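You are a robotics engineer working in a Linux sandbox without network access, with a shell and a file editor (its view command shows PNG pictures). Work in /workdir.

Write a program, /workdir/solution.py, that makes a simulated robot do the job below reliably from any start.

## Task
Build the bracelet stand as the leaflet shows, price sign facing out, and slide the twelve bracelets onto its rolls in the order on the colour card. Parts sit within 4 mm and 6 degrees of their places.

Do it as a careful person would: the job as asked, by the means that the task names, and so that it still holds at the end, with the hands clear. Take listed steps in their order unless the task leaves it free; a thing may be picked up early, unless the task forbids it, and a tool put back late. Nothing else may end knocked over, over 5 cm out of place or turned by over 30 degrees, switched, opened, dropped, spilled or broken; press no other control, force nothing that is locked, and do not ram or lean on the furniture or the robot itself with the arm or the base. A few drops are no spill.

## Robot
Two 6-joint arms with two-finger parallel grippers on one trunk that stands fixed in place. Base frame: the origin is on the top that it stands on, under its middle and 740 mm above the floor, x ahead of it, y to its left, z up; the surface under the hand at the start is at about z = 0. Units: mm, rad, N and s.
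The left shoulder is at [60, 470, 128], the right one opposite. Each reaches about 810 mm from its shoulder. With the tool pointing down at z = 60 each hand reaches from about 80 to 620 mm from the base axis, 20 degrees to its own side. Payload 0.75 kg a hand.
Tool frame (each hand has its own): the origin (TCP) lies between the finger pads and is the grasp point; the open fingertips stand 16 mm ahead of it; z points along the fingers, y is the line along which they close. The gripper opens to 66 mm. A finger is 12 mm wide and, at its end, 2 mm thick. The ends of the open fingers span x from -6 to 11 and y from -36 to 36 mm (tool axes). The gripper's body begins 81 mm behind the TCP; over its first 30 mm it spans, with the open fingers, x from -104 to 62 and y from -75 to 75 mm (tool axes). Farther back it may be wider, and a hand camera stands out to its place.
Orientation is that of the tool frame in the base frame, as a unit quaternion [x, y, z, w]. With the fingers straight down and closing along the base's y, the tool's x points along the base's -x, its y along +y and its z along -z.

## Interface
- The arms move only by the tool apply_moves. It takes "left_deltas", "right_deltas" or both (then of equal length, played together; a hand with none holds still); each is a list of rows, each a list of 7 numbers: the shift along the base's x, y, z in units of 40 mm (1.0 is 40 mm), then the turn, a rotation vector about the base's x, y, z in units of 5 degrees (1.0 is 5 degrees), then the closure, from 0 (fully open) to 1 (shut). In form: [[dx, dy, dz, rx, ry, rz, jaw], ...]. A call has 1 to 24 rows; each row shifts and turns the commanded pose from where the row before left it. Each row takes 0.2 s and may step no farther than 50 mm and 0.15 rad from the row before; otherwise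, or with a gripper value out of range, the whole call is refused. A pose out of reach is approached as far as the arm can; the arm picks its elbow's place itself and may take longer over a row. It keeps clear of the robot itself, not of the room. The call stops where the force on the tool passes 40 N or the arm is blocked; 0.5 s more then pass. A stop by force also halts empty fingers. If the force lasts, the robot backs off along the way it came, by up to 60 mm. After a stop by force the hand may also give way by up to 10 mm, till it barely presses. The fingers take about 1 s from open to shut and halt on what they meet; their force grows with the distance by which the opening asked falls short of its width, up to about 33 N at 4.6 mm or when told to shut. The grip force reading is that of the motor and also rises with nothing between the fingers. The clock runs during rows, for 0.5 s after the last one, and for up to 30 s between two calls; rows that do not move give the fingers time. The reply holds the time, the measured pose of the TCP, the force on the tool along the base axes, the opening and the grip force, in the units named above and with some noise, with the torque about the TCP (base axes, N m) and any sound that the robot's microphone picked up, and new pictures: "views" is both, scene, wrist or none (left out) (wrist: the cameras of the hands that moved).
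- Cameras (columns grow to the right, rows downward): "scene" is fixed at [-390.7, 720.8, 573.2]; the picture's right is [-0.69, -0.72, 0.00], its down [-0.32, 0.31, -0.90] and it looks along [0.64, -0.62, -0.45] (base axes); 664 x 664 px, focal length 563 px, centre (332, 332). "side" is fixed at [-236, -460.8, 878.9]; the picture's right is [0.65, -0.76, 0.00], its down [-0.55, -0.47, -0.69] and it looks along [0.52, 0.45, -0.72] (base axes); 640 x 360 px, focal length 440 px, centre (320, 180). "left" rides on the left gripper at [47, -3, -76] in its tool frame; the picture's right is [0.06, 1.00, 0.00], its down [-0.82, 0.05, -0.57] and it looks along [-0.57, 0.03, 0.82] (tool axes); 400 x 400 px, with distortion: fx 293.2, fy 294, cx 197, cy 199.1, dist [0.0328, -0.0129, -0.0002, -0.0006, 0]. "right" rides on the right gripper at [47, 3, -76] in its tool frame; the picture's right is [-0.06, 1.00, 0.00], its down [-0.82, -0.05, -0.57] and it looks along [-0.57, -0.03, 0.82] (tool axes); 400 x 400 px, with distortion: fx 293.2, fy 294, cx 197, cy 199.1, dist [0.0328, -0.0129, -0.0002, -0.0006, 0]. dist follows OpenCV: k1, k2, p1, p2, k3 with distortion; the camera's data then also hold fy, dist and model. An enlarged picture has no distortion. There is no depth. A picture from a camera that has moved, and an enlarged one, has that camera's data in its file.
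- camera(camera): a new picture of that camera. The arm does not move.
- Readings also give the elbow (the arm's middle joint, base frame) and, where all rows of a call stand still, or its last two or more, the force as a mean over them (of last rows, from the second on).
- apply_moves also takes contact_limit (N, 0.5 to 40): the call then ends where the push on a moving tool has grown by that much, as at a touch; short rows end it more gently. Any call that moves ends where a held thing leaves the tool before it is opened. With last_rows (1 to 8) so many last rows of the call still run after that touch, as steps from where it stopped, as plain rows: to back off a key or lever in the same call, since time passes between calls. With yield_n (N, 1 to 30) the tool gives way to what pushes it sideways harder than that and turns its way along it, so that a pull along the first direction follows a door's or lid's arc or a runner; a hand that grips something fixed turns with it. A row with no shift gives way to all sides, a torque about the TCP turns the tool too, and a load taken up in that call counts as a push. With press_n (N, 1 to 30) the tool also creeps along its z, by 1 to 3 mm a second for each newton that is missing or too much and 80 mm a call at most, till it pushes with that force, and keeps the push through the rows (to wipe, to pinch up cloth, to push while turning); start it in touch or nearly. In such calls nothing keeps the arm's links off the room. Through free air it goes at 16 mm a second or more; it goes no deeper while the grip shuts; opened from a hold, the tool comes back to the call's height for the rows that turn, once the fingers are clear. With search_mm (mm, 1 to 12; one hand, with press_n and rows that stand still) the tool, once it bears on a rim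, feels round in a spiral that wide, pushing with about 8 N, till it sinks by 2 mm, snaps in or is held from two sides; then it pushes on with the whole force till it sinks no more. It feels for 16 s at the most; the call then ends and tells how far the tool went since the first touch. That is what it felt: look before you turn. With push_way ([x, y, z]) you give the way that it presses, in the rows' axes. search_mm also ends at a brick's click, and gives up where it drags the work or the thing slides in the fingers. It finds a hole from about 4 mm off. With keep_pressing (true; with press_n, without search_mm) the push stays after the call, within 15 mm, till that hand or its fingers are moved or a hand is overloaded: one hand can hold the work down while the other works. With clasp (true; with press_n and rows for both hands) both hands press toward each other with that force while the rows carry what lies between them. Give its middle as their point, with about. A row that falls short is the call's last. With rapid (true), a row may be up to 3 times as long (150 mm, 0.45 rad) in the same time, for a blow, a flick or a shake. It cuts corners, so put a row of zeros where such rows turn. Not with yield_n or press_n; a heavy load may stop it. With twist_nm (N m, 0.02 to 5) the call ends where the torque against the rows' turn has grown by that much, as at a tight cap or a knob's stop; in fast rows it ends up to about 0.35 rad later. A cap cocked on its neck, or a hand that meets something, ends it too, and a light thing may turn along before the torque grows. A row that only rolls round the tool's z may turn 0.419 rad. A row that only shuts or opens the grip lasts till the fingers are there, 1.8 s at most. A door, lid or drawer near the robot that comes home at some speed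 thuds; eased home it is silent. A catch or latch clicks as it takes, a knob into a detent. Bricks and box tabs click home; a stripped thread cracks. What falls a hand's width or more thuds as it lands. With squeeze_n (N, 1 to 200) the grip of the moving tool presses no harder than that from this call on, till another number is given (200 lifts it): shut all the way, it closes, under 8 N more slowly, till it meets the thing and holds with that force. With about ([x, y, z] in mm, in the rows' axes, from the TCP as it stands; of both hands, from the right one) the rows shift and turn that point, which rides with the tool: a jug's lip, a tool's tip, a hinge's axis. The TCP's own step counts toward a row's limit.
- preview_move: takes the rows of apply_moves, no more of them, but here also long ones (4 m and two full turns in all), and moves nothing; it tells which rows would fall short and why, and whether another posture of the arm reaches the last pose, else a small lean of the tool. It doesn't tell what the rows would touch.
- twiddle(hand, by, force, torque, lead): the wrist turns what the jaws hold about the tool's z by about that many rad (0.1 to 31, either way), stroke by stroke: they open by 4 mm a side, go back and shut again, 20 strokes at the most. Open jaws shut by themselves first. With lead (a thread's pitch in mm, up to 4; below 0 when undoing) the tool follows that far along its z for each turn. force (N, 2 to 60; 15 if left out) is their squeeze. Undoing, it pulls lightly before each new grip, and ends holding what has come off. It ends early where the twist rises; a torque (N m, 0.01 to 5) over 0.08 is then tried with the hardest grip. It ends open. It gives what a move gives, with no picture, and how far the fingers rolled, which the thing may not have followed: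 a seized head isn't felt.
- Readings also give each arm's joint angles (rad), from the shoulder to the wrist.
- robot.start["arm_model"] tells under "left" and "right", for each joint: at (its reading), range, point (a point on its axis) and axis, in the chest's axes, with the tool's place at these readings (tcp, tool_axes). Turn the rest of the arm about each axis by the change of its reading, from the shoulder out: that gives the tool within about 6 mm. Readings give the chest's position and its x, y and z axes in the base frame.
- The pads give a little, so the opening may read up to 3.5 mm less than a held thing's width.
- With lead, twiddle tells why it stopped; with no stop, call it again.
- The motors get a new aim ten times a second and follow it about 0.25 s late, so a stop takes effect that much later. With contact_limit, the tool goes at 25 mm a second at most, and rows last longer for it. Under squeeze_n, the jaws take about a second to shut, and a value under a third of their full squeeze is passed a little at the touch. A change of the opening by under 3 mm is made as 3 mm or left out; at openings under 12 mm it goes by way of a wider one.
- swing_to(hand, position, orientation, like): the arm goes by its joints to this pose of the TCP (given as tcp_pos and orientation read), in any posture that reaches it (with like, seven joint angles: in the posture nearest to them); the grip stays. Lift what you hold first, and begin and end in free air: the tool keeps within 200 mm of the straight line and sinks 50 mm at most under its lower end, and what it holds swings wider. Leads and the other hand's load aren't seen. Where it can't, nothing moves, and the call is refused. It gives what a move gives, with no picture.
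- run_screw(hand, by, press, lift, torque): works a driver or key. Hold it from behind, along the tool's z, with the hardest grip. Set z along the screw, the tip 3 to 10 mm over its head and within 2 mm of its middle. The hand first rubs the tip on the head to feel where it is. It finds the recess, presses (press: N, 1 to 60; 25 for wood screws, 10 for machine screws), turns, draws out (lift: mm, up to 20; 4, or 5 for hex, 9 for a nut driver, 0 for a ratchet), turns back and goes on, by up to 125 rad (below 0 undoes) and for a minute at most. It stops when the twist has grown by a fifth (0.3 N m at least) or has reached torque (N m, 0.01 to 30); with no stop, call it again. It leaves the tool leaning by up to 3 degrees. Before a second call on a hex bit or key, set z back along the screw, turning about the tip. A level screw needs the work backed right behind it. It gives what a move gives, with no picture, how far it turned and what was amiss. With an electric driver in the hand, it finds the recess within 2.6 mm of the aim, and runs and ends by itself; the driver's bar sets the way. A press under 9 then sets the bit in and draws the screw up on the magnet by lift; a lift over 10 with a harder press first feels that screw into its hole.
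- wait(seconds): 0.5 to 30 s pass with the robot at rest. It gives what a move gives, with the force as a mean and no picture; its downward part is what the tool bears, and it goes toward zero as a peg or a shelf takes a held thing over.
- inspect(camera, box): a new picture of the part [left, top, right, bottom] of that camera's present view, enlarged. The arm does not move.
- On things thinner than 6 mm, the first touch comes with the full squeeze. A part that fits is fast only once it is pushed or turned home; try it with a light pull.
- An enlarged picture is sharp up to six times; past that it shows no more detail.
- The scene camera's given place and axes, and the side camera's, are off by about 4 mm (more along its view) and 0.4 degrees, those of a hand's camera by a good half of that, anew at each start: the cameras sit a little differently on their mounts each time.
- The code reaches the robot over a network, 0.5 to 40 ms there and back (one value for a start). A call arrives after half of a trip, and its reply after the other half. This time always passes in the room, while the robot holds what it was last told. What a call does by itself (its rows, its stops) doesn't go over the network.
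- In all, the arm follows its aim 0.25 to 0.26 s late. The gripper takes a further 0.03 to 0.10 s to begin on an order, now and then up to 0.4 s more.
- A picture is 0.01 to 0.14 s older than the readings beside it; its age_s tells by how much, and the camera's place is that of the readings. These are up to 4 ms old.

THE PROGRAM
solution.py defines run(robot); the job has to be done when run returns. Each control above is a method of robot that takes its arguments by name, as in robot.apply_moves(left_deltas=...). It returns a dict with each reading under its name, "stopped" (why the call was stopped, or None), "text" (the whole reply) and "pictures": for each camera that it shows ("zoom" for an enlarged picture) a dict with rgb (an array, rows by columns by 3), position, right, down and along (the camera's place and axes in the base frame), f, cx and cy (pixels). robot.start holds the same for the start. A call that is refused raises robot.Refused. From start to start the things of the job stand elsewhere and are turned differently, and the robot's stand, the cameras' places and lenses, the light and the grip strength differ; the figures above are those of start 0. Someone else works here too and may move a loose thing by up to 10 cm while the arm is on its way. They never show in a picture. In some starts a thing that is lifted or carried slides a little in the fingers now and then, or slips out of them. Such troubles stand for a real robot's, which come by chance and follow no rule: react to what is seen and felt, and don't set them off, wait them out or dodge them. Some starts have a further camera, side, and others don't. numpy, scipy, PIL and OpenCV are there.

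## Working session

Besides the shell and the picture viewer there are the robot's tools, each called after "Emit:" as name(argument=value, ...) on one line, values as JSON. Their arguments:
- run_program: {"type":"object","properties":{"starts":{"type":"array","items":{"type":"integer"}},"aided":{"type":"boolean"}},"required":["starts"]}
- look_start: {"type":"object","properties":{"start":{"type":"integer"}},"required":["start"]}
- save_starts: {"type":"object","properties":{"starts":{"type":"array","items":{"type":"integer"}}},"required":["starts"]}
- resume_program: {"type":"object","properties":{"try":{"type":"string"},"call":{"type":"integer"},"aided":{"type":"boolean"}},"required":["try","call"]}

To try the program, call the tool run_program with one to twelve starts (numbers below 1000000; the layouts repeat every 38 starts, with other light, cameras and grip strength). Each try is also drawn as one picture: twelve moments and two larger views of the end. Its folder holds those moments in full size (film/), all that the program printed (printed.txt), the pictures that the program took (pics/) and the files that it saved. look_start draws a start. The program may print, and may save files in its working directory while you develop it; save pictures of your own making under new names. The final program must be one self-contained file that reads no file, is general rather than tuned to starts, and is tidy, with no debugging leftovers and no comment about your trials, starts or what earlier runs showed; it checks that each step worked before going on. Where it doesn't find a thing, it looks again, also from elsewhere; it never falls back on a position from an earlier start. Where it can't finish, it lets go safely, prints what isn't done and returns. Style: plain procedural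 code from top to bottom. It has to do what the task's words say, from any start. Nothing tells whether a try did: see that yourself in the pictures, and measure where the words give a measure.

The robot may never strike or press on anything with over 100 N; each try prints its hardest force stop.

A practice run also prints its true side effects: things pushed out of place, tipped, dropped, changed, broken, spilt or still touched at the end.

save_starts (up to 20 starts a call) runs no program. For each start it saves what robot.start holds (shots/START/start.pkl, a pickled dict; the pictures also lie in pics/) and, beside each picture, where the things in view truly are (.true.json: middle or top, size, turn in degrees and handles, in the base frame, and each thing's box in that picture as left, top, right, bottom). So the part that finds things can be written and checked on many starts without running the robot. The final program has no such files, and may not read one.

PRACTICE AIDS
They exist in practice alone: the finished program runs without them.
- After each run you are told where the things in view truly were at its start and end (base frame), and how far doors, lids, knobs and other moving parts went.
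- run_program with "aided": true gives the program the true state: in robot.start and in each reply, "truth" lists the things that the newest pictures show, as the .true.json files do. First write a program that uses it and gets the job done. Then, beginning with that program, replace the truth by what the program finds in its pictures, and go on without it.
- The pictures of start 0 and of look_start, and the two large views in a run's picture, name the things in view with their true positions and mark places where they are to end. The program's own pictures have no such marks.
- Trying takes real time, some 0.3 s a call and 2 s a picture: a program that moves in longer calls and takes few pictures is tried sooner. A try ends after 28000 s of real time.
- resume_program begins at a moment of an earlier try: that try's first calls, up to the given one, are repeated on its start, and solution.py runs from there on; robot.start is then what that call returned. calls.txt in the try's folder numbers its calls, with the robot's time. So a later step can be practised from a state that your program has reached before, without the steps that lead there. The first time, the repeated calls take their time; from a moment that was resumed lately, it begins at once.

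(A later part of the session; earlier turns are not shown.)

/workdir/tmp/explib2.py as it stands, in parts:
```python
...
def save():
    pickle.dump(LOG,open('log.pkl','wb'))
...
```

View /workdir/tmp/o_fin.png

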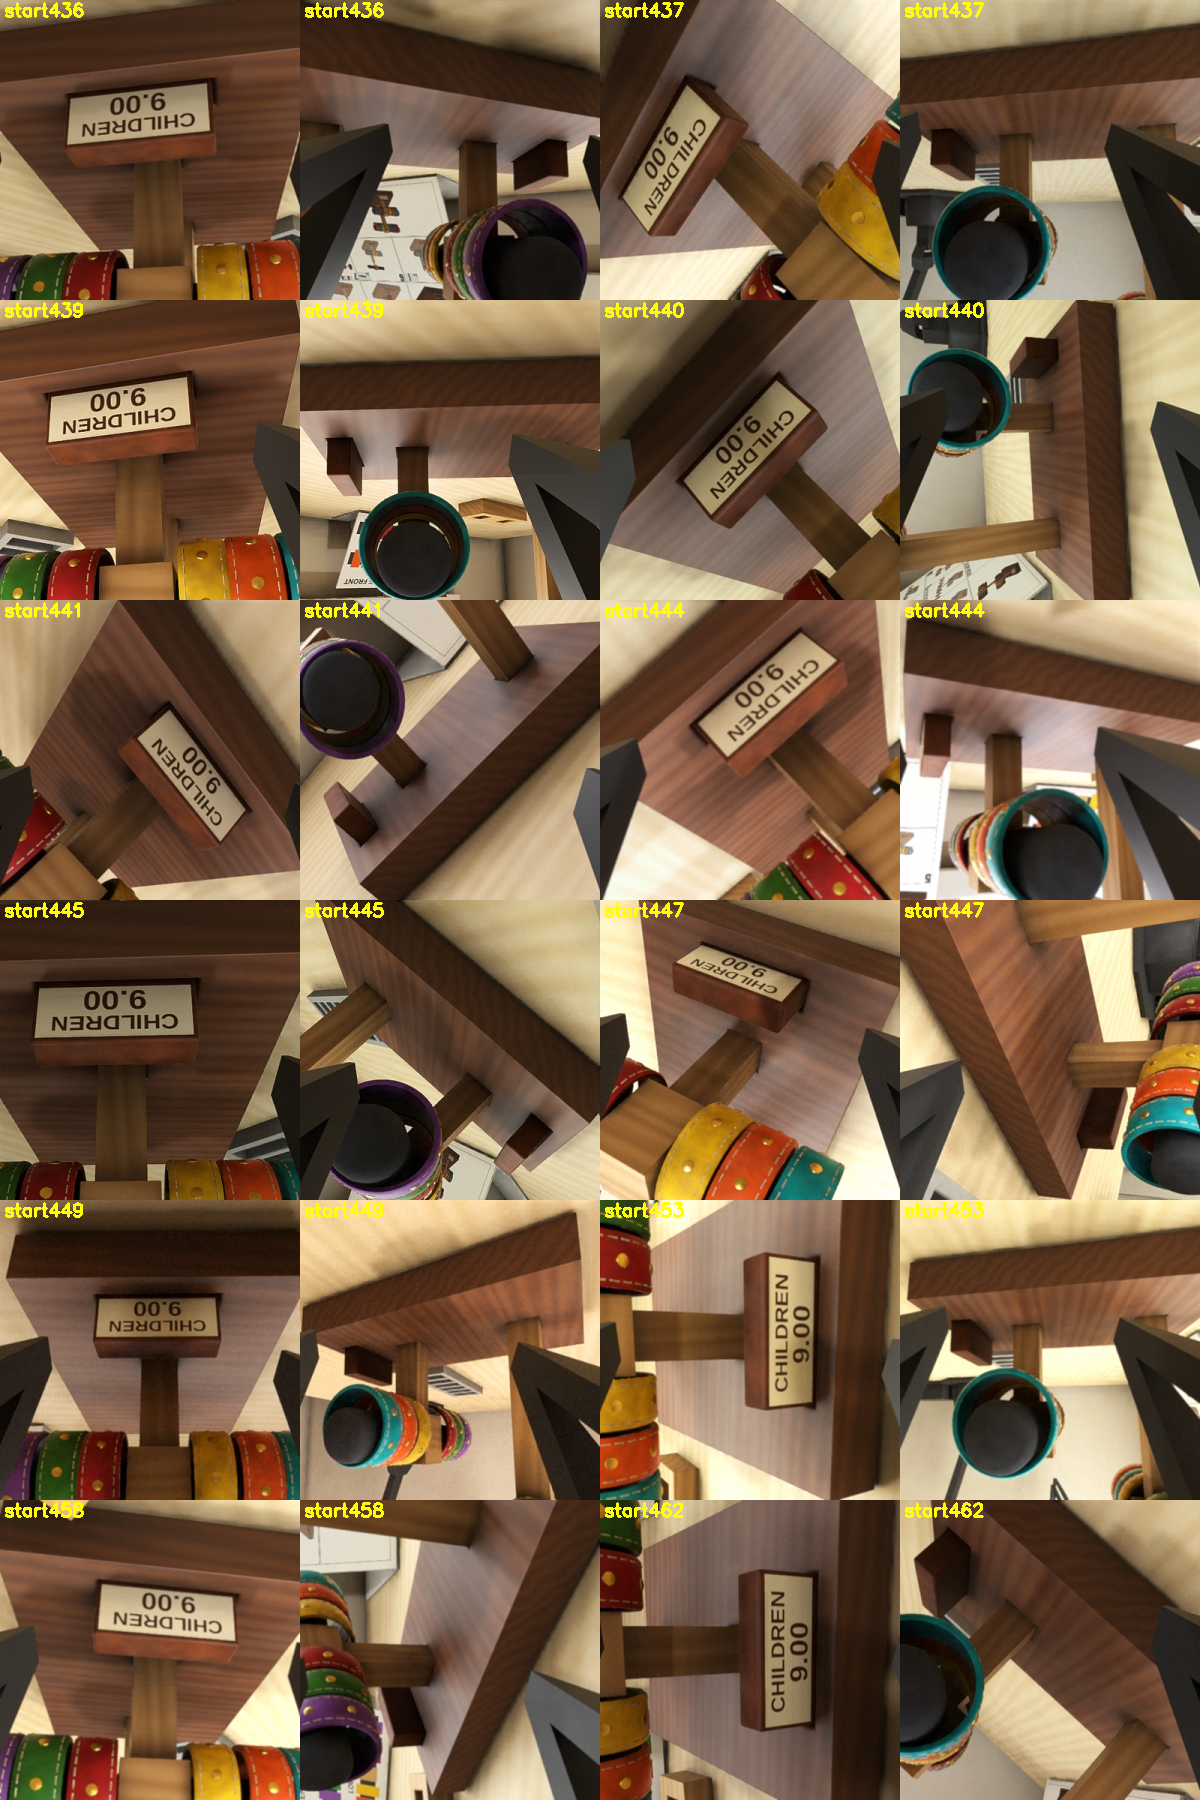

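View /workdir/tmp/o_end.png

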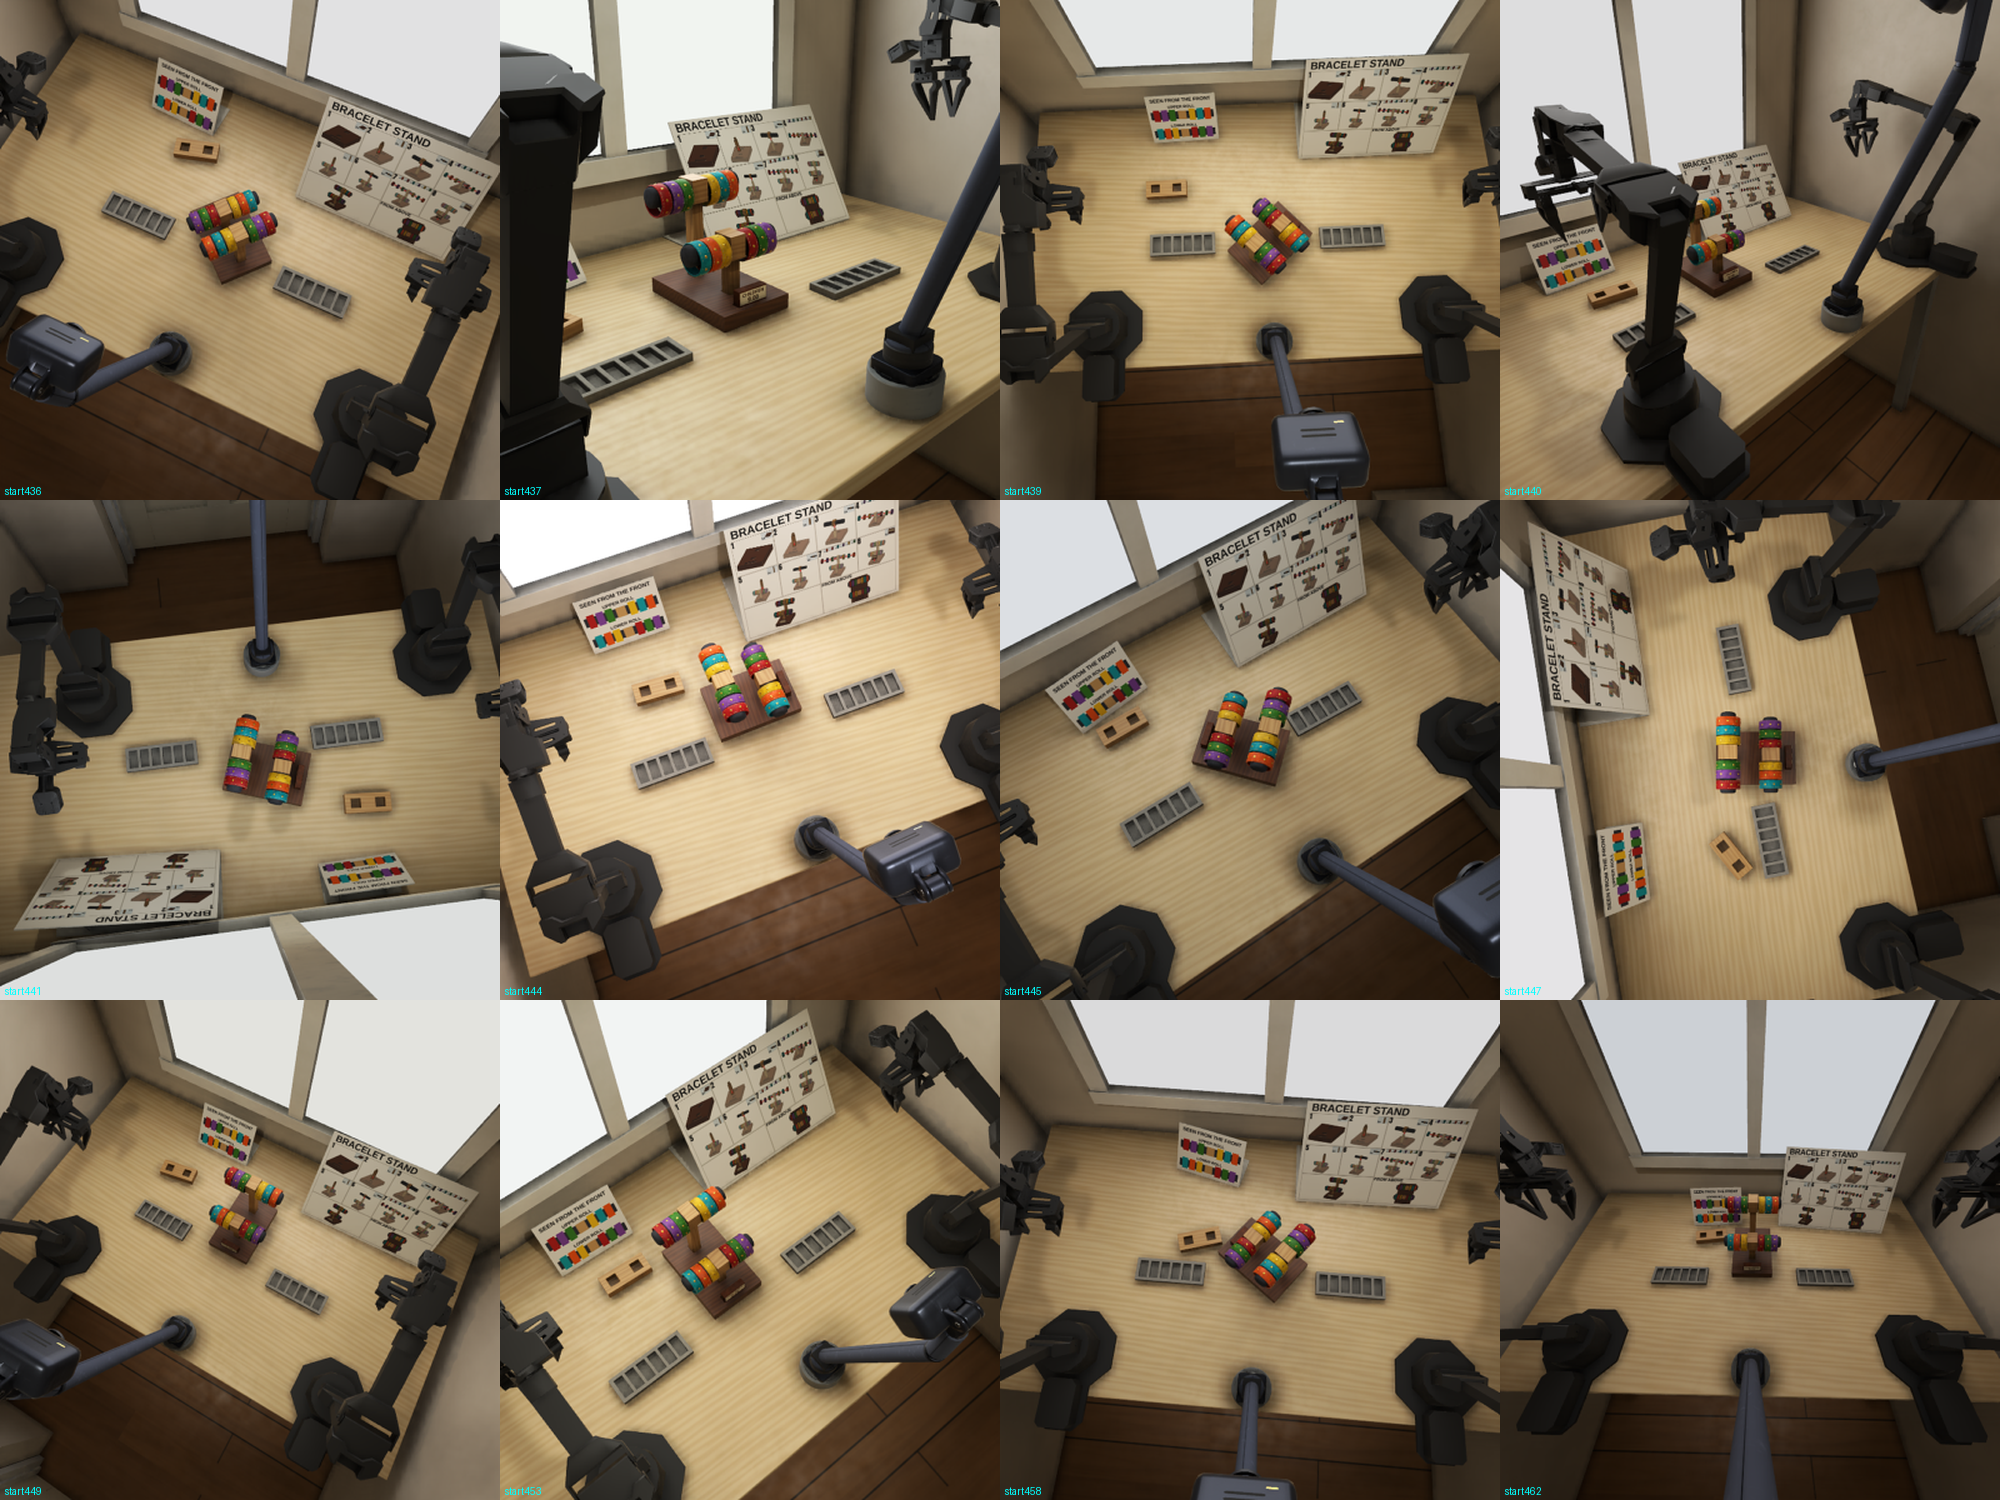

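```bash
cd /workdir; kill 27759 2>/dev/null; python3 - <<'E'
from PIL import Image, ImageDraw
import glob,os
fs=sorted(glob.glob('runs/063_start440/pics/*.png'),key=lambda f:int(os.path.basename(f).split('_')[0]))[-12:]
o=Image.new('RGB',(1280,960))
for k,f in enumerate(fs):
    t=Image.open(f).convert('RGB').resize((320,320)); ImageDraw.Draw(t).text((5,5),os.path.basename(f),fill=(0,255,255)); o.paste(t,((k%4)*320,(k//4)*320))
o.save('tmp/o.png')
E
```

```text
(no output)
```

View /workdir/tmp/o.png

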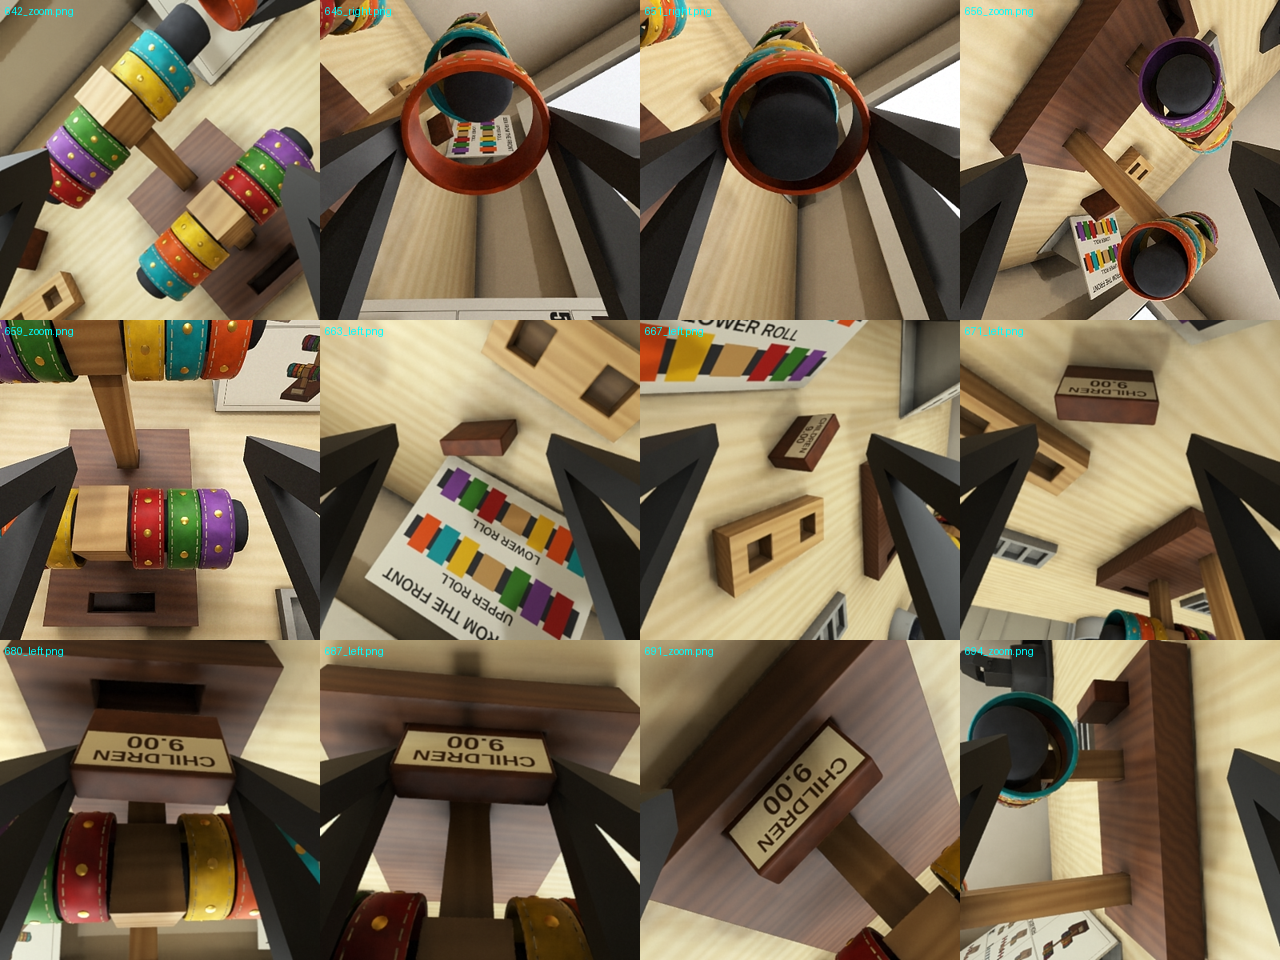

